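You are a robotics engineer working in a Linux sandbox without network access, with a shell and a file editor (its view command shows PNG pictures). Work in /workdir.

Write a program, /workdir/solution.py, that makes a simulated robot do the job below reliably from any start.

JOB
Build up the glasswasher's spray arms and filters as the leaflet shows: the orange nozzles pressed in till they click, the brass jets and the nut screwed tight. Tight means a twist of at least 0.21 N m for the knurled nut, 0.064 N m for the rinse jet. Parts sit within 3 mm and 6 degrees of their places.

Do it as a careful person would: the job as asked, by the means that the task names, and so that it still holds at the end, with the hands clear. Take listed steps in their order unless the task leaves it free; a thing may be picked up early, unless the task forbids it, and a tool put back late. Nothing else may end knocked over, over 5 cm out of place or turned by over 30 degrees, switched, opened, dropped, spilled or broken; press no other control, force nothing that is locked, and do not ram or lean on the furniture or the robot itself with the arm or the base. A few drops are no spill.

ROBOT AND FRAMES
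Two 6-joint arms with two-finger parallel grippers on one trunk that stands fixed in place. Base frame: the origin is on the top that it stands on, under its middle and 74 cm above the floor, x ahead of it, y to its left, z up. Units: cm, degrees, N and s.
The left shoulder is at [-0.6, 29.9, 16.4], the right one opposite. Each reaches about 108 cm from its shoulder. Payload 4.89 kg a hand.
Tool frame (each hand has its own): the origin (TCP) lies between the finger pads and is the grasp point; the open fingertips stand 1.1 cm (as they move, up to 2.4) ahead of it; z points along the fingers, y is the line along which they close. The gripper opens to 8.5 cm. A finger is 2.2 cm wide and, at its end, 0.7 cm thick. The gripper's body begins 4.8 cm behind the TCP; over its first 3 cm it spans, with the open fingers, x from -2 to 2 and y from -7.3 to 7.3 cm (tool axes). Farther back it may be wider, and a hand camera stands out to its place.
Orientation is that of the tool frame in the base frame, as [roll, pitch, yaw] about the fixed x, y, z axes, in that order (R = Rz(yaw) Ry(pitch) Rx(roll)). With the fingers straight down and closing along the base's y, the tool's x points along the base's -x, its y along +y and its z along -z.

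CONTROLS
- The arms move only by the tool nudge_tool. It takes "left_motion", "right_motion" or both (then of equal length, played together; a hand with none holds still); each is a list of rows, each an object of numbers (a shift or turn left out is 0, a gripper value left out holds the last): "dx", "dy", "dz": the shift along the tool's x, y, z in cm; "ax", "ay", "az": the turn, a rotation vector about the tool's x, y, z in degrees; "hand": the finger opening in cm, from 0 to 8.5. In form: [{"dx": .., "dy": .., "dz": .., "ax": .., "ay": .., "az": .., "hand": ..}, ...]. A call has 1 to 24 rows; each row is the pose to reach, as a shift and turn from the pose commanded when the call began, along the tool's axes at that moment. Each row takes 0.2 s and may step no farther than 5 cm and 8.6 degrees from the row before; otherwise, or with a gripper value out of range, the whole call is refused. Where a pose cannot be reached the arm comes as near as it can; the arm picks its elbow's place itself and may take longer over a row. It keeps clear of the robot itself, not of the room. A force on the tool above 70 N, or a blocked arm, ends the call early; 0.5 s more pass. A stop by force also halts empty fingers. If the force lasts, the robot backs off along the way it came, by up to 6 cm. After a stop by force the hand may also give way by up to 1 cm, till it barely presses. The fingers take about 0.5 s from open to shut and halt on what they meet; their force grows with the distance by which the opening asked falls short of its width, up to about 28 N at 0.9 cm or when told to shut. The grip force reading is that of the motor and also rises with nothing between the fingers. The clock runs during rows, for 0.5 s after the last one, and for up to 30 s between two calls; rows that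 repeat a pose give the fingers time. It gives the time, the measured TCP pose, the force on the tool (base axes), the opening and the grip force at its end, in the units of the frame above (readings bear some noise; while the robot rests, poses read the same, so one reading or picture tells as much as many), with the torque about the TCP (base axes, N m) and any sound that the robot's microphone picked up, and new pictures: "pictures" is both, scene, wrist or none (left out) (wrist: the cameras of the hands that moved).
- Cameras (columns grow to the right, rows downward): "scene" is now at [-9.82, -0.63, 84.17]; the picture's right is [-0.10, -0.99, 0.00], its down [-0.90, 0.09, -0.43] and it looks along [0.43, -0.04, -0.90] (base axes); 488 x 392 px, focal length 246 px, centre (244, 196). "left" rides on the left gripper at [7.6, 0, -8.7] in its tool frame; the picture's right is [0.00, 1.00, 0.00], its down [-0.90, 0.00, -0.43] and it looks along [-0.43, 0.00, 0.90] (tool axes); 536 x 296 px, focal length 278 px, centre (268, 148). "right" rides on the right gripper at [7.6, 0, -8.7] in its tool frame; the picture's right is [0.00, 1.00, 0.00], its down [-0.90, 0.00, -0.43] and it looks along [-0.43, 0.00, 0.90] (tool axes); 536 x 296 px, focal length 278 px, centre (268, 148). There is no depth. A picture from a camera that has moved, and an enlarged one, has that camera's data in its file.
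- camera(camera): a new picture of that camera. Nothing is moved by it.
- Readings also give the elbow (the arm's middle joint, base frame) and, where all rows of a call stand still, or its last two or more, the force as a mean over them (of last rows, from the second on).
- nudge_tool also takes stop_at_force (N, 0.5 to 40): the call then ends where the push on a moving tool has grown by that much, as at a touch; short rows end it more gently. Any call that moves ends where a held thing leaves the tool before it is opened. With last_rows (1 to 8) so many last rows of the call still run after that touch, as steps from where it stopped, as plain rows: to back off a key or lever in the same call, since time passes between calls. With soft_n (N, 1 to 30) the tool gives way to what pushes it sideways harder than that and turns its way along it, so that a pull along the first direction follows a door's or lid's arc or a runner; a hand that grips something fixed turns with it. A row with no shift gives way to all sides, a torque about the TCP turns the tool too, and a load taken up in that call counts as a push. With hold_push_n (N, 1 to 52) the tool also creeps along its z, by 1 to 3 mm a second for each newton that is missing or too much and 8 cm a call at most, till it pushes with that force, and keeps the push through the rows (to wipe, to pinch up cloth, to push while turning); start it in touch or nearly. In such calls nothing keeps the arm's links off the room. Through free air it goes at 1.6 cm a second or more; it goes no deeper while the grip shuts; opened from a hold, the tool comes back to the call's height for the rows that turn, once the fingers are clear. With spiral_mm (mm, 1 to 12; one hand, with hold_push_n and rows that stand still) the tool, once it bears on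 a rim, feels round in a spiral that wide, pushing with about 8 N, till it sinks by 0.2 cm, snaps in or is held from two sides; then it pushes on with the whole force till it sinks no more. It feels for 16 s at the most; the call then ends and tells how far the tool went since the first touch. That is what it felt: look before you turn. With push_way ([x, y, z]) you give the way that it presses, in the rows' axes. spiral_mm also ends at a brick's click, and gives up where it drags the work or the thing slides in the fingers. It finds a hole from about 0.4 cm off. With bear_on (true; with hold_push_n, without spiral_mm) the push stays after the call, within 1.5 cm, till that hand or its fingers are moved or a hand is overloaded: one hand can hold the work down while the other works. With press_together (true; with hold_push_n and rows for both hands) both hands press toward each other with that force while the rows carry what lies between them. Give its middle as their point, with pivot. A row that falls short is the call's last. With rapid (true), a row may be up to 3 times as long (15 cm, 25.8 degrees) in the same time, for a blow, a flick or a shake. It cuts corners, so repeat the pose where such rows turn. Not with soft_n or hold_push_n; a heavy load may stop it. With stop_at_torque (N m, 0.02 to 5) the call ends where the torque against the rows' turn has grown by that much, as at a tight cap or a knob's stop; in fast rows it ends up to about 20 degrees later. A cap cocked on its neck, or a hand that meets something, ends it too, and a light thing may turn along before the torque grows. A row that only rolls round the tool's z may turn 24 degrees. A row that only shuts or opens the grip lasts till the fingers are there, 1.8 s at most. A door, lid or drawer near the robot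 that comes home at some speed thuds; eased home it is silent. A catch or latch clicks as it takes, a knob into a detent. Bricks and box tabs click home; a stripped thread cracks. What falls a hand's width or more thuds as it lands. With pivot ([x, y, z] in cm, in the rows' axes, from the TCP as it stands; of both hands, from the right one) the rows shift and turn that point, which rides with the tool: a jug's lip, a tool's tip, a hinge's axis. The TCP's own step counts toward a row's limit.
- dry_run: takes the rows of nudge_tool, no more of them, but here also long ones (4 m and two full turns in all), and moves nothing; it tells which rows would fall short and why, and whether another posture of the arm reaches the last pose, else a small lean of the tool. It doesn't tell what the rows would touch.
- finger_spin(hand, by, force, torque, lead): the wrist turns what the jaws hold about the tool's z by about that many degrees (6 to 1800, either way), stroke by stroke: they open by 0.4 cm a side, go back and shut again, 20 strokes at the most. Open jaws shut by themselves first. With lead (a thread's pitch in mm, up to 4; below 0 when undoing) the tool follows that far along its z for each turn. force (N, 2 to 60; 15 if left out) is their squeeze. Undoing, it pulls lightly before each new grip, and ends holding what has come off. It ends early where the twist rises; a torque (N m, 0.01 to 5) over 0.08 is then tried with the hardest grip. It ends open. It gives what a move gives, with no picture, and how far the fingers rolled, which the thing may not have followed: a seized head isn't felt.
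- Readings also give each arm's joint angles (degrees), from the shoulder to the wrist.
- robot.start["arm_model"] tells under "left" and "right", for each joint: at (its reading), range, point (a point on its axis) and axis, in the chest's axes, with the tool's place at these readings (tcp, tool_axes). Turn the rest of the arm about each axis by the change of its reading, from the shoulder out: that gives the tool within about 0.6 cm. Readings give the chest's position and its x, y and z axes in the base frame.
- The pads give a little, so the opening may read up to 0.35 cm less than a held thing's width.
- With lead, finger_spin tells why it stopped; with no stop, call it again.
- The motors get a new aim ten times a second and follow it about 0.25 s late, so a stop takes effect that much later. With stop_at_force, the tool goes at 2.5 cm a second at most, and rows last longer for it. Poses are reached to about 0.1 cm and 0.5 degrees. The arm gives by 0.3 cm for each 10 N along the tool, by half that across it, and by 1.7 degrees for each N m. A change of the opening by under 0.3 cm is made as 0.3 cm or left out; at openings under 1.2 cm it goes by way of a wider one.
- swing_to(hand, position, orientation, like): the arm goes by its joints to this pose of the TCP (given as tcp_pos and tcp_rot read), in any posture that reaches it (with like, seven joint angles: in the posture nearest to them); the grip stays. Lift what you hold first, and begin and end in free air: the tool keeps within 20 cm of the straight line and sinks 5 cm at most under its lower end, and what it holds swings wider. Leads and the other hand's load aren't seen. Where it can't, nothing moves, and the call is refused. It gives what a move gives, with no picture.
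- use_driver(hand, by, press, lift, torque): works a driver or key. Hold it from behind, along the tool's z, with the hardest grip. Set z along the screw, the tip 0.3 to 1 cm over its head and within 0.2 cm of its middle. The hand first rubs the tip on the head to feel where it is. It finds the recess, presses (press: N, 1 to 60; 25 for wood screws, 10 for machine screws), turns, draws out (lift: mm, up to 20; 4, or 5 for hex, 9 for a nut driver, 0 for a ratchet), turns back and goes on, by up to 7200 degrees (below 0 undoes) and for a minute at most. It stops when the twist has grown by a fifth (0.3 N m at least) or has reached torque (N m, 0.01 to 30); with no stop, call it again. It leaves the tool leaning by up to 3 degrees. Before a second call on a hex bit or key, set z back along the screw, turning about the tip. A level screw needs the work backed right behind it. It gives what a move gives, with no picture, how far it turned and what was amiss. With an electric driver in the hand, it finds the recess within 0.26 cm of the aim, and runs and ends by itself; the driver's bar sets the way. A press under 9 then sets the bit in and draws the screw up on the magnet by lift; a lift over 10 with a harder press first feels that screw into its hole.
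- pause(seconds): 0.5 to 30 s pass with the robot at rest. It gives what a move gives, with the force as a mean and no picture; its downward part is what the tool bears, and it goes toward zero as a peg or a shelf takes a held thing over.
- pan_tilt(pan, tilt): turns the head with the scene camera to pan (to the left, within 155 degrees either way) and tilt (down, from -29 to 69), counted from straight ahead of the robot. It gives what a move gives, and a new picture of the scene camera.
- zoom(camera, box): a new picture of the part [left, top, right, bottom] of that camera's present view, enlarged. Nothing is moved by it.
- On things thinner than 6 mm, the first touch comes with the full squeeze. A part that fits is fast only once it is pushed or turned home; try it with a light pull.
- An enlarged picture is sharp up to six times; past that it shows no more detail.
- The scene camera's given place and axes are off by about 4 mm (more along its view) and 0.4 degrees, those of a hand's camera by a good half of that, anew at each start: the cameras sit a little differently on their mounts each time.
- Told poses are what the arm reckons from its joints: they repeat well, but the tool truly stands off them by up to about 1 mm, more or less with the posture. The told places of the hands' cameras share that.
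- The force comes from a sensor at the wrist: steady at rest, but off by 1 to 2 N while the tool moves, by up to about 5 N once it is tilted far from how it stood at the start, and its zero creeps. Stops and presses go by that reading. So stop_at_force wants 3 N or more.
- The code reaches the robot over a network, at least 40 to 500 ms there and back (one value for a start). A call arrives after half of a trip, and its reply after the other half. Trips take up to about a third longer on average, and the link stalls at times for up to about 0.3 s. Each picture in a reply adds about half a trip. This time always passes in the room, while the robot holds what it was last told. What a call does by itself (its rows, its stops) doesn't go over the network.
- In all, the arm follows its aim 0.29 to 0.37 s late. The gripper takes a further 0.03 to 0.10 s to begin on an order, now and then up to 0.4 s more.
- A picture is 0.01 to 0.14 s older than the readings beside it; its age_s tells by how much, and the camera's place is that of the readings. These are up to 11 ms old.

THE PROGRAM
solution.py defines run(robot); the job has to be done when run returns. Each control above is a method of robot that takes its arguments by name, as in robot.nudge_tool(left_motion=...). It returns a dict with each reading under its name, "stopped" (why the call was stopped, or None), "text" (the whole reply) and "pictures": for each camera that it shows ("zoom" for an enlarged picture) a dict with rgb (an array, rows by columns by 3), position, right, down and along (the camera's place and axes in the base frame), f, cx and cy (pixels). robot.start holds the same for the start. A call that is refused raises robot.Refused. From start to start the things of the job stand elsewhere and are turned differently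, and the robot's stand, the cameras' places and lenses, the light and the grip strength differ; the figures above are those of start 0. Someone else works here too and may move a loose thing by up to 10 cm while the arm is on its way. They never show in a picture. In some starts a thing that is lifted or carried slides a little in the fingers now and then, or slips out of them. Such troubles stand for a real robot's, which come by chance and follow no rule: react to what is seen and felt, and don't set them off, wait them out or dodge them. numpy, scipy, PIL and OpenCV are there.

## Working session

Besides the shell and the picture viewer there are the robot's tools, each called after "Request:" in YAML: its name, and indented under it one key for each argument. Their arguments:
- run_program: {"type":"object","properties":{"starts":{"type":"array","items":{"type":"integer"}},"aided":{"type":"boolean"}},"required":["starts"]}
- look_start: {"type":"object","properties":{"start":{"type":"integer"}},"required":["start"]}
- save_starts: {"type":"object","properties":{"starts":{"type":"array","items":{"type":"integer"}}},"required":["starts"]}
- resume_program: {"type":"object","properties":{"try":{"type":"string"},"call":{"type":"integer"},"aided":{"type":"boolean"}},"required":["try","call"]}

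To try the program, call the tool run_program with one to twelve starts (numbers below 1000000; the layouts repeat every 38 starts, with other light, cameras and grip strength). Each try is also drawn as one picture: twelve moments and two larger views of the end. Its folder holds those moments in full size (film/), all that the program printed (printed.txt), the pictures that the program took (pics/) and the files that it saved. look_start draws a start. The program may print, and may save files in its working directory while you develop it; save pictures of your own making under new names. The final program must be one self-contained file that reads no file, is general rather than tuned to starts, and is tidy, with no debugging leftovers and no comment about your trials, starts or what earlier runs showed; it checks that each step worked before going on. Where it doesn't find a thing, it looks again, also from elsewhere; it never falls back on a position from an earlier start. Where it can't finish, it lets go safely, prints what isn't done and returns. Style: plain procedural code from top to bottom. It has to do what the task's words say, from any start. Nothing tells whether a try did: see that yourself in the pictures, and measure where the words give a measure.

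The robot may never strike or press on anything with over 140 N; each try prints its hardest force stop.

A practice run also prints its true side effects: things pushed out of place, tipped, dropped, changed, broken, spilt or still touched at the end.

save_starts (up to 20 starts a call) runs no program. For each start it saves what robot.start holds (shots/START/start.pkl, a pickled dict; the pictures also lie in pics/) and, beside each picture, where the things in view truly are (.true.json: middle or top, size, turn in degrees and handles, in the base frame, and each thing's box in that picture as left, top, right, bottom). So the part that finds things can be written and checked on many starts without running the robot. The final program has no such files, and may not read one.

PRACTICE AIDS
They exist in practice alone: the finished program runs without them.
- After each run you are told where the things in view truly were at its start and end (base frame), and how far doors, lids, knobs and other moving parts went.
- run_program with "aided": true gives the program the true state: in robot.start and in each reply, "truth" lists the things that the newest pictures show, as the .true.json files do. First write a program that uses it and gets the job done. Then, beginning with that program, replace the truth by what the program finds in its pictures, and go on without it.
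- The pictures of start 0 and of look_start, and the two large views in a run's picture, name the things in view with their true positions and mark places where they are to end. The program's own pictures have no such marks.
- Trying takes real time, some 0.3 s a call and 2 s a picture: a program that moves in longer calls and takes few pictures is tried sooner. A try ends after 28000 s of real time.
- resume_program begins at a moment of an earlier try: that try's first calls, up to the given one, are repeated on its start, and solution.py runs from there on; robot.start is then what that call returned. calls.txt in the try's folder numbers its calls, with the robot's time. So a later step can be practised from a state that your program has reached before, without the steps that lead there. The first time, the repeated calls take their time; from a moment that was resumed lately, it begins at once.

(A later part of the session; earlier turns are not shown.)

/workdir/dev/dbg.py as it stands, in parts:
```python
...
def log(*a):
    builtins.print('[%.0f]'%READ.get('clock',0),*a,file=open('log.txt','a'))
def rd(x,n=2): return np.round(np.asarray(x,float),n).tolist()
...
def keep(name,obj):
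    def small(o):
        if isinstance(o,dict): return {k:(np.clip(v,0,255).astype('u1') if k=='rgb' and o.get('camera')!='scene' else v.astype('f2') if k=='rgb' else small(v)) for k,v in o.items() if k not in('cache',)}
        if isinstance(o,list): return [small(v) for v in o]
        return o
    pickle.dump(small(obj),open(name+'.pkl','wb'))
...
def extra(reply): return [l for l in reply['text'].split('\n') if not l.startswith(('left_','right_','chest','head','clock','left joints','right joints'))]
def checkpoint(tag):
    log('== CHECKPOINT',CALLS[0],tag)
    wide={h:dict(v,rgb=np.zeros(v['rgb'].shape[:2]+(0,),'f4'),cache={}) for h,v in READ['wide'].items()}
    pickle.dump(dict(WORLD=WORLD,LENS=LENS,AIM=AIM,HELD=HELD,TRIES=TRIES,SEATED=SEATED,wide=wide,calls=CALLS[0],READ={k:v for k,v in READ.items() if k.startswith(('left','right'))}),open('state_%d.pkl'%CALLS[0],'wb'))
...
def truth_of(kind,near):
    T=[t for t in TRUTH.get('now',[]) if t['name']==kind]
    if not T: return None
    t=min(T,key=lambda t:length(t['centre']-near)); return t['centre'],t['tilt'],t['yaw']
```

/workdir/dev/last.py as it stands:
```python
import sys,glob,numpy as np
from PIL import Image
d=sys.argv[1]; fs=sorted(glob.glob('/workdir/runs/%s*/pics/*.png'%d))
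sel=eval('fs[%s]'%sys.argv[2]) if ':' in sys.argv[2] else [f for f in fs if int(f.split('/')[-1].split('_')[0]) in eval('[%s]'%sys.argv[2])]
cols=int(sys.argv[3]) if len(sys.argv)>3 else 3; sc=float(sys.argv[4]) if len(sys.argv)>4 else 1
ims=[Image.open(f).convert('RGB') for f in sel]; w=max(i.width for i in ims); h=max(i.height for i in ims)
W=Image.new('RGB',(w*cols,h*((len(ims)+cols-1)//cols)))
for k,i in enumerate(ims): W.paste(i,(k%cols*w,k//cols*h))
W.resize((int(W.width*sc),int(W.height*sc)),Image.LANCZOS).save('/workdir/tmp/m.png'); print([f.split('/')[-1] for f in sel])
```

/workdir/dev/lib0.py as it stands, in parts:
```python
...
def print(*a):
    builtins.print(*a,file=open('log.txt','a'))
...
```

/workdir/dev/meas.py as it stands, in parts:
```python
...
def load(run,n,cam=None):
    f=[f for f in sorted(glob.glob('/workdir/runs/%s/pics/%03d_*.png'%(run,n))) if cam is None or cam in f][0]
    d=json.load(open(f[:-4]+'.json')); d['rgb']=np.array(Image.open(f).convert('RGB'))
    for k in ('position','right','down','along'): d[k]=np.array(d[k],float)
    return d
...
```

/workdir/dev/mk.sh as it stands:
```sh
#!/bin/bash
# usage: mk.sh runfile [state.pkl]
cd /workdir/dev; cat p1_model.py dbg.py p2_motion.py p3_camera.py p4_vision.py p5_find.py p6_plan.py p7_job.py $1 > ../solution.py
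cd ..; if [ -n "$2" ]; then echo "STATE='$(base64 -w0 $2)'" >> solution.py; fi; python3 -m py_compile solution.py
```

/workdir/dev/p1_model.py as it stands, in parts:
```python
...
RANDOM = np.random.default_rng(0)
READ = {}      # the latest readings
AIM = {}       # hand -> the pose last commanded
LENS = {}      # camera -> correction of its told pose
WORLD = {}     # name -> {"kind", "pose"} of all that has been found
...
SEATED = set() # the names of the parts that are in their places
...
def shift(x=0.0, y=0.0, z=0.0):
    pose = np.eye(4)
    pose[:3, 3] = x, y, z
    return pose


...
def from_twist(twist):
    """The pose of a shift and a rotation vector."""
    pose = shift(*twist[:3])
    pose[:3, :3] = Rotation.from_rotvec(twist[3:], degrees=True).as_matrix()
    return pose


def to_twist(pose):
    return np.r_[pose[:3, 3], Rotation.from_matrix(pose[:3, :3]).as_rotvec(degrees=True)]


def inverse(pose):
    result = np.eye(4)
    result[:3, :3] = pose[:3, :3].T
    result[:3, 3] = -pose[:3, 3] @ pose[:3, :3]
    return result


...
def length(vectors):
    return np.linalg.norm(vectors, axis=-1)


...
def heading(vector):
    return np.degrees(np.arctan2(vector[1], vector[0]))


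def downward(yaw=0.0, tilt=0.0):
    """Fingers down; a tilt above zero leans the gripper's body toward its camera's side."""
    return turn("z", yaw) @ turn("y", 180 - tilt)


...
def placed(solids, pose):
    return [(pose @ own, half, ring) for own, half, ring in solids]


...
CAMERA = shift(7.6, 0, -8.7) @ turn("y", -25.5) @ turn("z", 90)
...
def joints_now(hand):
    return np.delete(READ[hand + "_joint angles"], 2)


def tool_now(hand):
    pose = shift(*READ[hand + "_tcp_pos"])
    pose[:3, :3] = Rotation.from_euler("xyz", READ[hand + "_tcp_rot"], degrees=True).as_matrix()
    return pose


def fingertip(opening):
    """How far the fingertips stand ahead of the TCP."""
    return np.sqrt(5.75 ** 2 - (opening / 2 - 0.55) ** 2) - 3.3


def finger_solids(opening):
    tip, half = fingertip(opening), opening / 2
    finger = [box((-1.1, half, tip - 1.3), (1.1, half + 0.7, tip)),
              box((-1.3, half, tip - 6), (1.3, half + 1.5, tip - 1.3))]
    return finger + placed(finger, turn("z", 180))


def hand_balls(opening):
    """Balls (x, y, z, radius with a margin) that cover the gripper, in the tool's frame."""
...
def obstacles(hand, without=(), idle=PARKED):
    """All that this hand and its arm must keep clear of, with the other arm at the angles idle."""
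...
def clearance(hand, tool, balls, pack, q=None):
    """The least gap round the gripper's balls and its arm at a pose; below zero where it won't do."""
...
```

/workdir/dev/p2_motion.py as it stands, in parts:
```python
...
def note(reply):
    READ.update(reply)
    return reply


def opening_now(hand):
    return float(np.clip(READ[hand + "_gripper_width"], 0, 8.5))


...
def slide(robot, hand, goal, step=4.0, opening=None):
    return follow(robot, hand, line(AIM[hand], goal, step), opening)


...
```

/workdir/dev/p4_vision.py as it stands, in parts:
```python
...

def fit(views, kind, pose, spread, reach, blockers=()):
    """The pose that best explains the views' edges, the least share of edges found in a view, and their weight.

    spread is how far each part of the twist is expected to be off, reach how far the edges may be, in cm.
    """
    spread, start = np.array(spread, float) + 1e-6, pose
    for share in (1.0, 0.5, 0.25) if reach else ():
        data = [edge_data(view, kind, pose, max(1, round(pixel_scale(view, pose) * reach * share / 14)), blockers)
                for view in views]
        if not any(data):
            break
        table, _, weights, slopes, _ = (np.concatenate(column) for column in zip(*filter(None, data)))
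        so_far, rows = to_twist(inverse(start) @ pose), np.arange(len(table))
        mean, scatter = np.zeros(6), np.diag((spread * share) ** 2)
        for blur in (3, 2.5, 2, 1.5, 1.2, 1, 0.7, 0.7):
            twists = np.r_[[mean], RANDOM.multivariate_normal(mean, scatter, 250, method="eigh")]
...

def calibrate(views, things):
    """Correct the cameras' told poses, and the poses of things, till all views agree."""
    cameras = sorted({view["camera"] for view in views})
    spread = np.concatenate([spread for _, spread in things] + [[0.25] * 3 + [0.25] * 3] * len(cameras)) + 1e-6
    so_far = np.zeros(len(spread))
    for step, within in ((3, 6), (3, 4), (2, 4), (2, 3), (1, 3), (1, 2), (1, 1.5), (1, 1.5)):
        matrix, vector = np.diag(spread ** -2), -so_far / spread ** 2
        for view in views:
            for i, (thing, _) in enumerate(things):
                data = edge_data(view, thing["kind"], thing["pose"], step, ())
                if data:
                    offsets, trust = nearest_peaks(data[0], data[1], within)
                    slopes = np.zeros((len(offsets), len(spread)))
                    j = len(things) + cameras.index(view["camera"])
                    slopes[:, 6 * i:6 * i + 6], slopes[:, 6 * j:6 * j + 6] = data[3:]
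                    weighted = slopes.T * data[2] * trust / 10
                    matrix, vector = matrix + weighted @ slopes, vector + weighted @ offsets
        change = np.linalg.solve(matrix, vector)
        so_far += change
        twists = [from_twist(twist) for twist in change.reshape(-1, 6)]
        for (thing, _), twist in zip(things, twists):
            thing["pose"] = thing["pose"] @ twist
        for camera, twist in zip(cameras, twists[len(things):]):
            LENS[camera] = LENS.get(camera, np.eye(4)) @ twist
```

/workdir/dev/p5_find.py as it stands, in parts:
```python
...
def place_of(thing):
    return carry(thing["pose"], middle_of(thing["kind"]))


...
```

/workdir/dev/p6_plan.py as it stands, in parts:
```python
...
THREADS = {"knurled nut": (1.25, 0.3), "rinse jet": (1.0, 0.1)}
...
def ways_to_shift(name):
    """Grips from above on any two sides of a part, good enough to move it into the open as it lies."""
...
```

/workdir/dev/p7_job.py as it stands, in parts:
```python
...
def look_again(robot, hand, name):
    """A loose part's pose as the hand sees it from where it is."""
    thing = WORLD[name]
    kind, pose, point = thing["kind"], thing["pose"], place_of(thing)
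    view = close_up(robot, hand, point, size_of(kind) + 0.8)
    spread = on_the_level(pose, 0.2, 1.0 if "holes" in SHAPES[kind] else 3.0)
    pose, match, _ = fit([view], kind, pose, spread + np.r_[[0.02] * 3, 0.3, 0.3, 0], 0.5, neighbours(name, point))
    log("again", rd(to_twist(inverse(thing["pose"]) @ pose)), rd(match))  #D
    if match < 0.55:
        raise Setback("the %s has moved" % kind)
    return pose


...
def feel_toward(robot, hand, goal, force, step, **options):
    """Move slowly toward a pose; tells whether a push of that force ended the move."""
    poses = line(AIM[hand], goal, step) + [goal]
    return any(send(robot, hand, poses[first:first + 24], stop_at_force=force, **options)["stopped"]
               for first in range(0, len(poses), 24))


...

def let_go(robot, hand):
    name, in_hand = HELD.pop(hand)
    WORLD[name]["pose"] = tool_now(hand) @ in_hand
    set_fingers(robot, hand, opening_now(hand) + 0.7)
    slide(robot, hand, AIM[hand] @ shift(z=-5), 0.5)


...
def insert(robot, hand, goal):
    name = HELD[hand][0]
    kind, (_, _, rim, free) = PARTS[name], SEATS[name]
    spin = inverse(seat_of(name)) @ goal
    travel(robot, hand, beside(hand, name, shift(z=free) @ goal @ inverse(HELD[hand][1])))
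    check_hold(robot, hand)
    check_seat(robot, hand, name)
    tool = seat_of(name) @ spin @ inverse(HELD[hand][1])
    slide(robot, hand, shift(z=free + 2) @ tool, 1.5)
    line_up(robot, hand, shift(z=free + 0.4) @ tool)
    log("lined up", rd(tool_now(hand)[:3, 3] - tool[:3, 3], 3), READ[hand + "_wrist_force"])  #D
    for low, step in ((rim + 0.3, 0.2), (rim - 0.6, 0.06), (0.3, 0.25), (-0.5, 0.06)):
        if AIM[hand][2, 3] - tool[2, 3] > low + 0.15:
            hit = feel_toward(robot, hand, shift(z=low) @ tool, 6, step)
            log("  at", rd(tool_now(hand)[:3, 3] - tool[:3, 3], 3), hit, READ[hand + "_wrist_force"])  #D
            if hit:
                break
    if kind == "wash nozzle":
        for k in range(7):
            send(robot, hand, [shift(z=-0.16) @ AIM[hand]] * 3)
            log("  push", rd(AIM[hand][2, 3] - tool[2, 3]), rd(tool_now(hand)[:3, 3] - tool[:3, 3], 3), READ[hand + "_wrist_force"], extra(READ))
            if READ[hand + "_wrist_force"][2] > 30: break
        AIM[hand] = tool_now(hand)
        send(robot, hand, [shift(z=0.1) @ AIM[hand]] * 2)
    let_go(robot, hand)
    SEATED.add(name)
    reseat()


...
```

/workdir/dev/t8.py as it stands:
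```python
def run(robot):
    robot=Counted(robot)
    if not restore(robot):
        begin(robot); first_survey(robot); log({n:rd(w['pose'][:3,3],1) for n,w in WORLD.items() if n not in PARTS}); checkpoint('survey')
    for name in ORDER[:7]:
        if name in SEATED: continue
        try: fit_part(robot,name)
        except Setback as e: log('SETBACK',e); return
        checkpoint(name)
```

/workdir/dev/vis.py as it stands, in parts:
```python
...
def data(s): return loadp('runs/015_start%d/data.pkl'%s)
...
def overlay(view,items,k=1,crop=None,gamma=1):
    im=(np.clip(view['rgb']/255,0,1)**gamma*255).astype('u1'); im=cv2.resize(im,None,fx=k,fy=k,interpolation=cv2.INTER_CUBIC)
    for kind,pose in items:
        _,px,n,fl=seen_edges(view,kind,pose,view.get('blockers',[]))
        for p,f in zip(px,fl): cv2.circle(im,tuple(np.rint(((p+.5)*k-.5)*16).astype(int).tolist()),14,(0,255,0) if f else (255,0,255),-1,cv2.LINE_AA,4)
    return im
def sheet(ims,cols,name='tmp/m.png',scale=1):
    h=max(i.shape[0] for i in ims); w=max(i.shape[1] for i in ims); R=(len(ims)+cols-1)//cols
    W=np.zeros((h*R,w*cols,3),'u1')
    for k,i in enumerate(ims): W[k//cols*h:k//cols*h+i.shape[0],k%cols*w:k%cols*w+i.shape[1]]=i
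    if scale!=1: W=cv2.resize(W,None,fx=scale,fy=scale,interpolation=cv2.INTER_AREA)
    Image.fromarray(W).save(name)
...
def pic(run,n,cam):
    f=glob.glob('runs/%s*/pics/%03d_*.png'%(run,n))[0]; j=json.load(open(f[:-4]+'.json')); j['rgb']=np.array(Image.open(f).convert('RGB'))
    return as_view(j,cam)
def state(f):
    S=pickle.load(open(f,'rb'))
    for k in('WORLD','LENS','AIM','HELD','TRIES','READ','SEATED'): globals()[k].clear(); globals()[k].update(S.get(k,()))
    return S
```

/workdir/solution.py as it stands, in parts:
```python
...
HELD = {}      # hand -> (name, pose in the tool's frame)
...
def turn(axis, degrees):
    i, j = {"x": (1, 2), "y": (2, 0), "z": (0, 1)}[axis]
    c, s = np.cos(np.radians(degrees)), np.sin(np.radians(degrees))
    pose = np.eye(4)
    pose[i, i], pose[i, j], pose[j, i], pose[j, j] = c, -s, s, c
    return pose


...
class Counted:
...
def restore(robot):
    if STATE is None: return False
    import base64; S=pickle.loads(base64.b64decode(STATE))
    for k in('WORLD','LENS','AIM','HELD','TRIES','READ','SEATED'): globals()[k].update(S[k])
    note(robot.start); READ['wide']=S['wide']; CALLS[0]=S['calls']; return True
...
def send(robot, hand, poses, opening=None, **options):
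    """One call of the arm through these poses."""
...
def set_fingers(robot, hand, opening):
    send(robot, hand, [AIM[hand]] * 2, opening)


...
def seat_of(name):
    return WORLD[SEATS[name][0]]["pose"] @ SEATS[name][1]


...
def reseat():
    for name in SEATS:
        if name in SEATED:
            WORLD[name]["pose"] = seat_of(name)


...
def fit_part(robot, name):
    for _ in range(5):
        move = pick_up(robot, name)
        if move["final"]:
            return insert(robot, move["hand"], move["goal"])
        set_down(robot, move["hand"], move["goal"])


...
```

```bash
cd /workdir; python3 dev/last.py 018 -3: 3
```

```text
['275_zoom.png', '278_zoom.png', '285_zoom.png']
```

View /workdir/tmp/m.png

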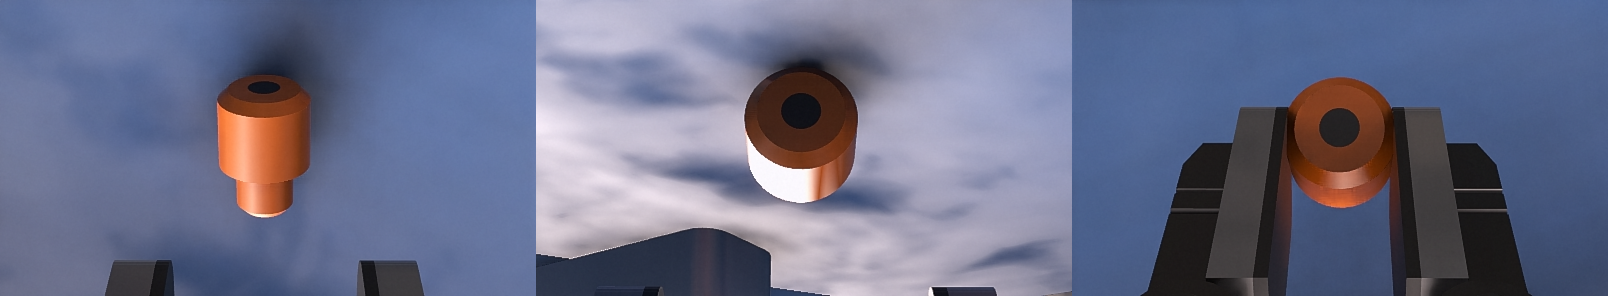

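```bash
cd /workdir; cat > tmp/c.py <<'E'
exec(open('/workdir/dev/vis.py').read())
state('runs/018_start0/state_211.pkl')
v=pic('018',285,'right'); tool=v['told']@inverse(CAMERA); v['blockers']=placed(finger_solids(1.55),tool)
p0=tool@inverse(shift(0.2,0,0.15)@downward(0,-50)@shift(z=-fingertip(1.6)))
ims=[overlay(v,[('wash nozzle',p0)],2,gamma=.6)[100:480,330:750]]
for sp,r in (([.3,.12,.2,1,5,0],.7),([.3,.12,.2,1,5,0],.7),([.3,.12,.2,1,15,0],.7)):
    p,m,s=fit([v],'wash nozzle',p0,sp,r); print(rd(to_twist(inverse(p0)@p)),m,s); ims.append(overlay(v,[('wash nozzle',p)],2,gamma=.6)[100:480,330:750])
sheet(ims,4)
E
python3 tmp/c.py
```

```text
[0.12, 0.01, -0.04, 0.3, 0.17, 0.0] 0.943058400714618 30.372397484020464
[-0.12, 0.01, -0.11, 0.11, 0.92, 0.0] 0.37938196350777353 -4.350071047921151
[0.12, 0.01, -0.04, 0.3, 0.18, 0.0] 0.9424055944377562 30.332184617365773
```

View /workdir/tmp/m.png

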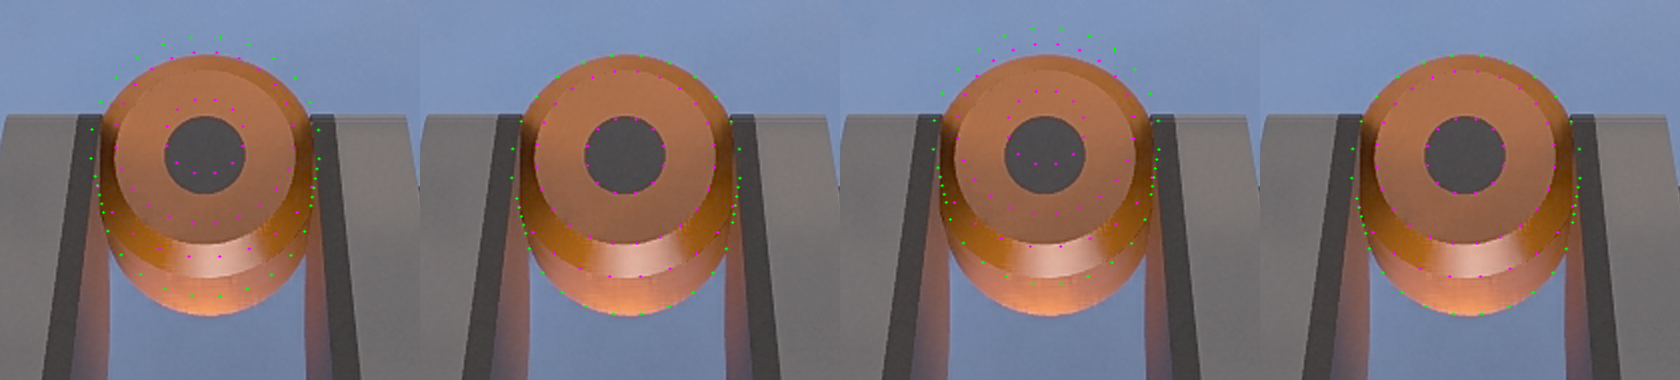

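```bash
cd /workdir; python3 - <<'E'
p=open('dev/p4_vision.py').read()
p=p.replace('def fit(views, kind, pose, spread, reach, blockers=()):','def fit(views, kind, pose, spread, reach, blockers=(), stray=0.0):')
p=p.replace('''    spread, start = np.array(spread, float) + 1e-6, pose
''','''    spread, start = np.array(spread, float) + 1e-6, pose
    pose = pose @ from_twist(RANDOM.normal(0, spread * stray))
''')
p=p.replace('''def calibrate(views''','''def best_fit(views, kind, pose, spread, reach, blockers=()):
    """The best of several fits from different beginnings, as (pose, match)."""
    fits = []
    for attempt in range(12):
        fits.append(fit(views, kind, pose, spread, reach / (1 + attempt % 2), blockers, min(1.0, attempt // 2 / 2)))
        best = max(fits, key=lambda one: one[2])
        if attempt >= 2 and best[1] > 0.82:
            break
    keepfit(views, kind, pose, spread, reach, blockers, best)  #D
    return best[:2]


def calibrate(views''')
open('dev/p4_vision.py','w').write(p)
p=open('dev/dbg.py').read()
p+='''def keepfit(views,kind,pose,spread,reach,blockers,best):
    if best[1]<.7 and 'clock' in READ: keep('fit_%04d'%READ['clock'],dict(views=views,kind=kind,pose=pose,spread=spread,reach=reach,blockers=blockers,best=best[0],lens=LENS))
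'''
open('dev/dbg.py','w').write(p)
p=open('dev/p7_job.py').read()
p=p.replace('pose, match, _ = fit([view]','pose, match = best_fit([view]')
a=p.index('    if kind == "wash nozzle":'); b=p.index('    let_go(robot, hand)\n    SEATED')
p=p[:a]+'''    if kind == "wash nozzle":
        feel_toward(robot, hand, shift(z=-1.2) @ tool, 18, 0.06)
        log("  pressed", rd(tool_now(hand)[:3, 3] - tool[:3, 3], 3), READ[hand + "_wrist_force"])  #D
    if kind in THREADS:
        checkpoint("thread")
        for k in range(6):
            note(robot.finger_spin(hand=hand, by=360, lead=THREADS[kind][0], torque=THREADS[kind][1]))
            log("  spun", rd(tool_now(hand)[:3, 3] - tool[:3, 3], 3), READ["stopped"], READ[hand + "_wrist_force"], READ[hand + "_wrist_torque"], READ[hand + "_gripper_width"], joints_now(hand)[5], truth_of(kind, tool[:3, 3]))
            AIM[hand] = tool_now(hand)
        return
'''+p[b:]
p=p.replace('hit = feel_toward(robot, hand, shift(z=low) @ tool, 6, step)','hit = feel_toward(robot, hand, shift(z=low) @ tool, 3 if kind in THREADS else 6, step)')
open('dev/p7_job.py','w').write(p)
E
sed -i "s/ORDER\[:7\]/ORDER[11:15]/" dev/t8.py; dev/mk.sh t8.py runs/018_start0/state_211.pkl
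```

```text
(no output)
```

Request:
resume_program:
  try: "018_start0"
  call: 211
  aided: true

```text
start 0: the program ran to its end; ended at 898 s after 100 calls; force stops 0; side effects: none; picture: runs/019_start0/film.png
truly, at the start (base frame, cm): sump plate middle [30.9, 2.5, 8.9], turned -90.0 degrees; overflow pipe middle [41.7, -17.8, 5.7], turned -95.0 degrees; bearing ring middle [27.7, -29.2, 1.7], turned -12.0 degrees; wash arm middle [27.6, 20.1, 2.4], turned 179.0 degrees; spacer sleeve middle [37.0, -37.4, 1.1], turned -79.0 degrees; rinse arm middle [40.1, 31.5, 2.2], turned 5.0 degrees; thrust washer middle [53.2, -29.4, 0.5], turned 111.0 degrees; knurled nut middle [16.9, -18.7, 2.2], turned 53.0 degrees; wash nozzle middle [19.4, 26.7, 2.0], turned 1.0 degrees; spray arm leaflet middle [56.4, 1.0, 13.3], turned -90.0 degrees; blue parts board middle [30.5, 1.0, 1.4], turned -90.0 degrees
truly, at the end (base frame, cm): sump plate middle [30.9, 2.6, 8.9], turned -90.0 degrees; filter cup middle [25.7, 12.1, 4.9], turned -167.0 degrees; fine sieve middle [25.7, 12.0, 5.5], turned 35.0 degrees; overflow pipe middle [24.3, -8.9, 7.5], turned -64.0 degrees; bearing ring middle [30.9, 2.6, 7.1], turned 33.0 degrees; wash arm middle [30.9, 2.6, 8.8], turned 90.0 degrees; spacer sleeve middle [30.9, 2.6, 11.1], turned -34.0 degrees; rinse arm middle [30.9, 2.5, 13.2], turned -1.0 degrees; thrust washer middle [30.9, 2.5, 14.7], turned 153.0 degrees; knurled nut middle [30.9, 2.6, 16.1], turned 30.0 degrees; wash nozzle middle [15.3, -3.0, 0.8], turned 36.0 degrees; wash nozzle middle [19.4, 26.8, 2.0], turned 82.0 degrees; wash nozzle middle [9.6, 3.2, 0.8], turned 7.0 degrees; wash nozzle middle [30.9, -1.9, 9.4], turned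 12.0 degrees; wash nozzle middle [10.2, 15.8, 0.8], turned -56.0 degrees; wash nozzle middle [15.3, -27.0, 1.2], turned 67.0 degrees
```

```bash
cd /workdir; cut -c1-420 $(ls -d runs/* | tail -1)/log.txt
```

```text
[507] located spacer sleeve [36.98, -37.4, 1.1] 0.0 0.89
[507] PLAN spacer sleeve left final lean 0.0 slant 0.0 0.0 spare 1.2 cost 0.91
[516] again [-0.01, 0.04, 0.02, 0.03, 0.06, 0.0] 0.85
[529] hold [-0.01, -0.04, 0.03, 0.02, -0.37, -0.0] 0.89
[529] refit plate [0.008, 0.025, -0.0] [0.0, -0.0, -0.04] 0.8
[529] refit plate [-0.026, -0.024, 0.0] [0.0, -0.0, 0.0] 0.8
[538] lined up [0.031, 0.052, 6.984] [0.0, -0.1, 0.5]
[542]   at [0.011, 0.012, 4.454] False [0.0, 0.1, 0.4]
[546]   at [0.011, -0.008, 3.604] False [-0.2, 0.0, 0.6]
[550]   at [0.001, 0.002, 0.314] False [-0.1, -0.3, 0.6]
[553]   at [0.011, -0.018, -0.006] True [-0.2, 0.0, 0.8]
[558] == CHECKPOINT 236 spacer sleeve
[568] located rinse arm [40.08, 31.56, 2.19] 0.0 0.95
[568] PLAN rinse arm left final lean 0.0 slant 0.0 0.0 spare 1.2 cost 1.51
[574] again [-0.01, -0.02, 0.0, 0.0, -0.1, -0.02] 0.97
[586] hold [0.03, 0.07, -0.0, -0.14, -0.17, -0.09] 0.9
[586] refit plate [0.046, 0.053, -0.0] [0.0, -0.0, 0.1] 0.81
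[586] refit plate [-0.057, -0.022, 0.0] [0.0, -0.0, 0.0] 0.84
[595] lined up [0.084, -0.022, 4.804] [0.1, -0.1, -1.2]
[599]   at [-0.006, -0.032, 2.324] False [-0.4, -0.5, -1.3]
[603]   at [-0.006, 0.018, 1.434] False [-0.2, -0.2, -1.3]
[605]   at [0.004, 0.008, 0.324] False [-0.1, 0.4, -0.8]
[608]   at [0.004, 0.018, 0.024] True [0.4, -0.1, -1.2]
[613] == CHECKPOINT 261 rinse arm
[628] located thrust washer [53.25, -29.37, 0.5] 0.0 0.92
[628] PLAN thrust washer right final lean 0.0 slant 0.0 0.0 spare 1.2 cost 1.13
[635] again [0.0, -0.01, 0.0, 0.02, 0.01, -0.0] 0.91
[648] hold [0.02, -0.0, -0.06, 0.16, -0.37, -0.0] 0.92
[648] refit plate [-0.015, 0.023, -0.0] [0.0, -0.0, -0.1] 0.83
[648] refit plate [-0.016, -0.033, 0.0] [-0.0, -0.0, 0.01] 0.83
[656] lined up [-0.035, 0.007, 2.781] [-0.6, -0.1, -0.5]
[661]   at [0.015, -0.043, 1.741] False [0.0, 0.2, -0.3]
[663]   at [0.035, 0.017, 0.341] False [-0.8, 0.3, -0.3]
[666]   at [0.045, -0.003, -0.029] True [-0.6, -0.1, 0.3]
[671] == CHECKPOINT 286 thrust washer
[685] located knurled nut [16.89, -18.73, 2.14] 0.0 0.87
[685] PLAN knurled nut left final lean 0.0 slant 0.0 0.0 spare 1.2 cost 0.6
[693] again [0.01, -0.01, 0.01, 0.01, 0.03, -0.01] 0.86
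[705] hold [-0.02, -0.04, 0.08, -0.1, 0.09, -0.0] 0.93
[705] refit plate [0.071, -0.01, -0.0] [0.0, -0.0, -0.04] 0.81
[705] refit plate [-0.025, -0.01, 0.0] [0.0, -0.0, -0.0] 0.85
[711] lined up [-0.015, 0.045, 1.823] [0.0, -0.4, 0.7]
[715]   at [-0.035, 0.005, 0.753] True [0.4, -0.2, 0.4]
[715] == CHECKPOINT 305 thread
[715]     finger_spin {'hand': 'left', 'by': 360, 'lead': 1.25, 'torque': 0.3} ['fingers rolled: 360.0', 'strokes: 4']
[745]   spun [-0.025, -0.015, 0.623] None [-0.2, -0.2, 0.4] [0.0, -0.03, 0.01] 4.75 -4.0 ([30.9, 2.5, 16.7], 0, 37.0)
[745]     finger_spin {'hand': 'left', 'by': 360, 'lead': 1.25, 'torque': 0.3} ['fingers rolled: 360.0', 'strokes: 4']
[775]   spun [-0.045, 0.005, 0.523] None [-0.4, -0.1, 0.4] [-0.01, -0.06, 0.01] 4.75 -3.4 ([30.9, 2.5, 16.6], 0, 36.0)
[775]     finger_spin {'hand': 'left', 'by': 360, 'lead': 1.25, 'torque': 0.3} ['fingers rolled: 360.0', 'strokes: 4']
[804]   spun [-0.065, -0.015, 0.443] None [-0.4, -0.5, 0.9] [0.05, -0.06, 0.0] 4.72 -3.2 ([30.9, 2.5, 16.5], 0, 32.0)
[804]     finger_spin {'hand': 'left', 'by': 360, 'lead': 1.25, 'torque': 0.3} ['fingers rolled: 360.0', 'strokes: 4']
[835]   spun [-0.065, -0.035, 0.343] None [-0.3, -0.2, 0.4] [0.0, -0.04, 0.01] 4.72 -3.3 ([30.9, 2.5, 16.4], 0, 30.0)
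[835]     finger_spin {'hand': 'left', 'by': 360, 'lead': 1.25, 'torque': 0.3} ['fingers rolled: 360.0', 'strokes: 4']
[866]   spun [-0.065, -0.025, 0.243] None [-0.3, -0.1, 0.7] [-0.01, -0.03, 0.01] 4.72 -3.1 ([30.9, 2.5, 16.2], 0, 30.0)
[866]     finger_spin {'hand': 'left', 'by': 360, 'lead': 1.25, 'torque': 0.3} ['fingers rolled: 360.0', 'strokes: 4']
[898]   spun [-0.105, 0.035, 0.143] None [-0.1, -0.2, 0.3] [-0.01, -0.02, -0.01] 4.72 -2.9 ([30.9, 2.6, 16.1], 0, 30.0)
[898] == CHECKPOINT 311 knurled nut
```

```bash
cd /workdir; cat > dev/t9.py <<'E'
def run(robot):
    robot=Counted(robot); restore(robot); hand='left'; kind='knurled nut'
    def show(tag): log(tag, rd(tool_now(hand)[:3, 3], 3), READ["stopped"], READ[hand + "_wrist_force"], READ[hand + "_wrist_torque"], READ[hand + "_gripper_width"], joints_now(hand)[5], truth_of(kind, tool_now(hand)[:3, 3]))
    for k in range(2):
        note(robot.finger_spin(hand=hand, by=720, lead=1.25, torque=0.3)); show('spun')
    AIM[hand]=tool_now(hand); set_fingers(robot,hand,0); show('grip'); A=AIM[hand]
    for a in (1,2,3,4,6,8):
        send(robot,hand,[A@turn('z',a)]*3); show('twist %d'%a)
        if abs(READ[hand+'_wrist_torque'][2])>.3: break
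    send(robot,hand,[tool_now(hand)]*2); HELD['left']=kind,inverse(AIM[hand])@seat_of(kind)
    let_go(robot,hand); SEATED.add(kind); reseat(); checkpoint('nut')
    fit_part(robot,'rinse jet 1')
E
dev/mk.sh t9.py runs/019_start0/state_311.pkl; sed -i 's/for k in range(6):/for k in range(5):/' solution.py
```

```text
(no output)
```

Request:
resume_program:
  try: "019_start0"
  call: 311
  aided: true

```text
start 0: the program ran to its end; ended at 1082 s after 30 calls; force stops 0; side effects: none; picture: runs/020_start0/film.png
truly, at the start (base frame, cm): sump plate middle [30.9, 2.5, 8.9], turned -90.0 degrees; overflow pipe middle [41.7, -17.8, 5.7], turned -95.0 degrees; bearing ring middle [27.7, -29.2, 1.7], turned -12.0 degrees; wash arm middle [27.6, 20.1, 2.4], turned 179.0 degrees; spacer sleeve middle [37.0, -37.4, 1.1], turned -79.0 degrees; rinse arm middle [40.1, 31.5, 2.2], turned 5.0 degrees; thrust washer middle [53.2, -29.4, 0.5], turned 111.0 degrees; knurled nut middle [16.9, -18.7, 2.2], turned 53.0 degrees; wash nozzle middle [19.4, 26.7, 2.0], turned 1.0 degrees; spray arm leaflet middle [56.4, 1.0, 13.3], turned -90.0 degrees; blue parts board middle [30.5, 1.0, 1.4], turned -90.0 degrees
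truly, at the end (base frame, cm): sump plate middle [30.9, 2.6, 8.9], turned -90.0 degrees; filter cup middle [25.7, 12.1, 4.9], turned -167.0 degrees; fine sieve middle [25.7, 12.1, 5.5], turned 35.0 degrees; overflow pipe middle [24.3, -8.9, 7.5], turned -64.0 degrees; bearing ring middle [30.9, 2.6, 7.1], turned 32.0 degrees; wash arm middle [30.9, 2.6, 8.8], turned 89.0 degrees; spacer sleeve middle [30.9, 2.6, 11.1], turned -35.0 degrees; rinse arm middle [30.9, 2.6, 13.2], turned -2.0 degrees; thrust washer middle [30.9, 2.6, 14.6], turned 151.0 degrees; knurled nut middle [30.9, 2.6, 16.1], turned -19.0 degrees; wash nozzle middle [15.3, -3.0, 0.8], turned 36.0 degrees; wash nozzle middle [19.4, 26.8, 2.0], turned 82.0 degrees; wash nozzle middle [9.6, 3.2, 0.8], turned 7.0 degrees; wash nozzle middle [30.8, -1.9, 9.4], turned 12.0 degrees; wash nozzle middle [10.2, 15.8, 0.8], turned -56.0 degrees; wash nozzle middle [15.3, -27.0, 1.2], turned 67.0 degrees
```

```bash
cd /workdir; cut -c1-420 $(ls -d runs/* | tail -1)/log.txt
```

```text
[898]     finger_spin {'hand': 'left', 'by': 720, 'lead': 1.25, 'torque': 0.3} ['fingers rolled: 36.0', 'strokes: 2', 'stopped: the twist at the wrist rose to the torque asked for']
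[913] spun [30.83, 2.56, 18.29] the twist at the wrist rose to the torque asked for [-0.6, -0.4, 0.7] [0.02, -0.08, 0.0] 4.72 11.2 ([30.9, 2.6, 16.1], 0, -16.0)
[913]     finger_spin {'hand': 'left', 'by': 720, 'lead': 1.25, 'torque': 0.3} ['fingers rolled: 0.0', 'strokes: 2', 'stopped: the twist at the wrist rose to the torque asked for']
[925] spun [30.82, 2.59, 18.3] the twist at the wrist rose to the torque asked for [0.1, -0.3, 0.4] [0.0, 0.01, -0.01] 4.72 8.7 ([30.9, 2.6, 16.1], 0, -19.0)
[927] grip [30.83, 2.59, 18.32] None [0.0, -0.9, 0.6] [0.09, -0.08, -0.1] 3.08 8.6 ([30.9, 2.6, 16.1], 0, -19.0)
[928] twist 1 [30.83, 2.59, 18.32] None [0.1, 0.5, 1.7] [-0.05, 0.04, 0.33] 3.08 8.0 ([30.9, 2.6, 16.1], 0, -19.0)
[934] == CHECKPOINT 318 nut
[942] located rinse jet 1 [10.66, -14.31, 0.95] 0.0 0.88
[942] PLAN rinse jet 1 left final lean 0.0 slant 0.0 0.0 spare 1.2 cost 1.02
[949] again [0.02, -0.05, 0.0, 0.05, 0.01, 0.0] 0.9
[962] hold [-0.08, -0.03, -0.0, -0.59, 0.61, -0.0] 0.88
[962] refit plate [0.015, 0.1, -0.0] [0.0, -0.0, 0.06] 0.91
[962] refit rinse arm [-0.068, 0.098, 0.002] [-0.03, -0.03, -1.82] 0.69
[962] refit rinse arm [0.011, 0.009, 0.001] [0.0, 0.01, 0.04] 0.84
[967] lined up [-0.009, -0.015, 0.918] [-0.3, -0.2, 0.7]
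[970]   at [-0.009, -0.015, 0.338] True [-1.1, -0.5, -0.7]
[970] == CHECKPOINT 336 thread
[970]     finger_spin {'hand': 'left', 'by': 360, 'lead': 1.0, 'torque': 0.1} ['fingers rolled: 360.0', 'strokes: 4']
[997]   spun [-0.029, 0.005, 0.198] None [-0.3, -0.5, 0.4] [0.04, -0.03, 0.01] 2.76 -0.9 None
[997]     finger_spin {'hand': 'left', 'by': 360, 'lead': 1.0, 'torque': 0.1} ['fingers rolled: 360.0', 'strokes: 4']
[1025]   spun [-0.069, 0.035, 0.058] None [-0.2, -0.3, 0.6] [0.01, -0.01, 0.0] 2.68 -0.3 None
[1025]     finger_spin {'hand': 'left', 'by': 360, 'lead': 1.0, 'torque': 0.1} ['fingers rolled: 331.0', 'strokes: 5', 'stopped: the twist at the wrist rose to the torque asked for']
[1060]   spun [-0.059, 0.035, -0.082] the twist at the wrist rose to the torque asked for [0.0, -0.5, 0.3] [0.04, -0.01, 0.01] 2.76 11.6 None
[1060]     finger_spin {'hand': 'left', 'by': 360, 'lead': 1.0, 'torque': 0.1} ['fingers rolled: 1.0', 'strokes: 2', 'stopped: the twist at the wrist rose to the torque asked for']
[1071]   spun [-0.049, 0.025, -0.072] the twist at the wrist rose to the torque asked for [-0.2, -0.4, 0.6] [0.01, -0.01, 0.0] 2.76 8.7 None
[1071]     finger_spin {'hand': 'left', 'by': 360, 'lead': 1.0, 'torque': 0.1} ['fingers rolled: 1.0', 'strokes: 2', 'stopped: the twist at the wrist rose to the torque asked for']
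[1082]   spun [-0.039, 0.035, -0.062] the twist at the wrist rose to the torque asked for [0.1, -0.7, 0.7] [0.06, 0.02, 0.0] 2.68 4.8 None
```

```bash
cd /workdir; ls runs/020_start0/*.pkl; cat > dev/t9.py <<'E'
def run(robot):
    robot=Counted(robot); restore(robot); hand='left'
    def ramp_up(n,step):
        AIM[hand]=tool_now(hand); set_fingers(robot,hand,0); A=AIM[hand]; out=[]; j0=joints_now(hand)[5]
        for a in range(0,n*step,step):
            r=send(robot,hand,[A@turn('z',a)]*4); out.append((rd(j0-joints_now(hand)[5],1),READ[hand+'_wrist_torque'][2]))
            if extra(r): break
        log(out); set_fingers(robot,hand,opening_now(hand)+1); slide(robot,hand,shift(z=5)@AIM[hand])
    z=tool_now(hand)[2,3]; ramp_up(24,4)
    T=seat_of('knurled nut'); tool=AIM[hand].copy(); tool[:3,3]=[30.85,2.6,24]; set_fingers(robot,hand,4.6); slide(robot,hand,tool); slide(robot,hand,shift(z=18.3-24)@tool,1)
    ramp_up(24,4)
E
dev/mk.sh t9.py runs/020_start0/state_336.pkl; tail -2 runs/020_start0/calls.txt
```

```text
runs/020_start0/fit_0961.pkl
runs/020_start0/state_318.pkl
runs/020_start0/state_336.pkl
340 1071.0 s finger_spin
341 1082.2 s finger_spin
```

Request:
resume_program:
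  try: "020_start0"
  call: 339
  aided: true

```text
start 0: the program ran to its end; ended at 1161 s after 57 calls; force stops 0; side effects: none; picture: runs/021_start0/film.png
truly, at the start (base frame, cm): sump plate middle [30.9, 2.5, 8.9], turned -90.0 degrees; overflow pipe middle [41.7, -17.8, 5.7], turned -95.0 degrees; bearing ring middle [27.7, -29.2, 1.7], turned -12.0 degrees; wash arm middle [27.6, 20.1, 2.4], turned 179.0 degrees; spacer sleeve middle [37.0, -37.4, 1.1], turned -79.0 degrees; rinse arm middle [40.1, 31.5, 2.2], turned 5.0 degrees; thrust washer middle [53.2, -29.4, 0.5], turned 111.0 degrees; knurled nut middle [16.9, -18.7, 2.2], turned 53.0 degrees; wash nozzle middle [19.4, 26.7, 2.0], turned 1.0 degrees; spray arm leaflet middle [56.4, 1.0, 13.3], turned -90.0 degrees; blue parts board middle [30.5, 1.0, 1.4], turned -90.0 degrees
truly, at the end (base frame, cm): sump plate middle [30.9, 2.6, 8.9], turned -90.0 degrees; filter cup middle [25.7, 12.1, 4.9], turned -167.0 degrees; fine sieve middle [25.7, 12.1, 5.5], turned 35.0 degrees; overflow pipe middle [24.3, -8.9, 7.5], turned -64.0 degrees; bearing ring middle [30.9, 2.6, 7.1], turned 32.0 degrees; wash arm middle [30.9, 2.6, 8.8], turned 89.0 degrees; spacer sleeve middle [30.9, 2.6, 11.1], turned -36.0 degrees; rinse arm middle [30.9, 2.6, 13.2], turned -3.0 degrees; thrust washer middle [30.9, 2.6, 14.6], turned 151.0 degrees; knurled nut middle [30.9, 2.6, 16.1], turned -27.0 degrees; wash nozzle middle [15.3, -3.0, 0.8], turned 36.0 degrees; wash nozzle middle [19.4, 26.8, 2.0], turned 82.0 degrees; wash nozzle middle [9.6, 3.2, 0.8], turned 7.0 degrees; wash nozzle middle [30.8, -1.9, 9.4], turned 11.0 degrees; wash nozzle middle [10.2, 15.8, 0.8], turned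 -56.0 degrees; wash nozzle middle [15.3, -27.0, 1.2], turned 67.0 degrees
```

```bash
cd /workdir; cut -c1-620 $(ls -d runs/* | tail -1)/log.txt
```

```text
[1103] [(0.0, -0.01), (4.1, 0.08), (8.1, 0.13), (12.1, 0.12), (16.2, 0.16), (20.2, 0.09), (24.4, 0.05), (28.1, 0.12), (32.1, 0.19), (36.2, 0.18), (40.1, 0.13), (44.2, 0.1), (48.1, 0.08), (52.1, 0.15), (56.2, 0.21), (60.0, 0.17), (64.4, 0.1), (67.9, 0.08), (71.9, 0.11), (76.0, 0.19), (79.6, 0.19), (84.1, 0.16), (87.9, 0.11), (92.0, 0.11)]
[1156]    send left 4 None {} |  ['left hand out of reach, approached as far as the arm can: row 4 (row 4: joint 6 at its end (1 is at the shoulder); short by 0.3 cm and 2.0 degrees)']
[1156] [(-0.1, 0.07), (3.8, 0.38), (7.7, 0.33), (12.0, 0.26), (15.8, 0.22), (20.0, 0.22), (23.9, 0.18), (28.1, 0.06), (32.1, 0.27), (35.8, 0.35), (39.7, 0.21), (43.7, 0.2), (47.8, 0.3), (51.9, 0.17), (56.1, 0.12), (60.2, 0.09), (63.7, 0.32), (67.6, 0.43), (71.8, 0.23), (75.8, 0.06), (79.9, 0.21), (84.0, 0.21), (88.0, 0.09), (90.0, 0.03)]
```

View /workdir/runs/020_start0/film.png

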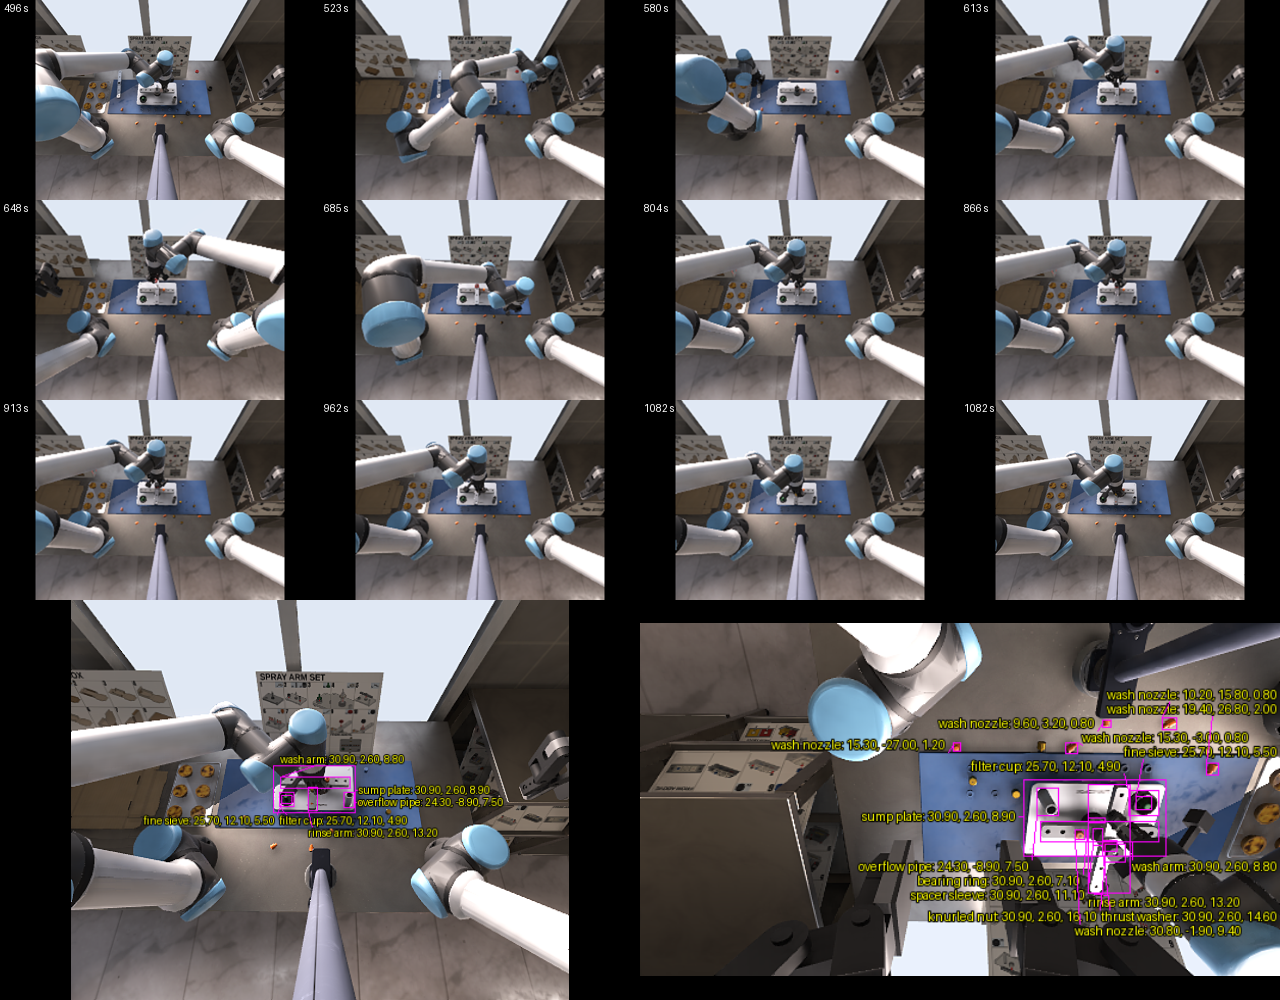

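```bash
cd /workdir
cat > tmp/c.py <<'E'
exec(open('/workdir/dev/vis.py').read()); exec(open('dev/p6_plan.py').read())
W,L=pickle.load(open('tmp/world7.pkl','rb')); WORLD.update(W); LENS.update(L); D=data(7)
for n in WORLD:
  if 'nozzle' in n and length(place_of(WORLD[n])[:2]-(16,3))<2:
    print(rd(place_of(WORLD[n])),rd(WORLD[n]['pose'][:3,2]),rd(WORLD['board']['pose'][:3,3]))
    P=[p for p in D['parts'] if length((place_of(WORLD[n])-p['truth']['centre'])[:2])<1.5][0]
    sheet([overlay(v,[('wash nozzle',WORLD[n]['pose']),('board',WORLD['board']['pose'])]) for v in P['views']],2)
    ways=list(ways_to_shift(n)); pk=obstacles('right',[n]); 
    print(len(ways),sorted([(rd(clearance('right',w['pose']@w['grip'],hand_balls(w['width']+.6),pk)),rd(heading((w['pose']@w['grip'])[:3,1]),0)) for w in ways])[-8:])
E
python3 tmp/c.py
```

```text
[15.53, 2.97, 1.16] [-0.53, 0.75, -0.4] [30.55, -4.05, -0.01]
432 [(-0.32, 165.0), (-0.28, 105.0), (-0.13, -75.0), (-0.13, 105.0), (-0.11, -75.0), (-0.11, -75.0), (-0.11, -75.0), (-0.11, 105.0)]
```

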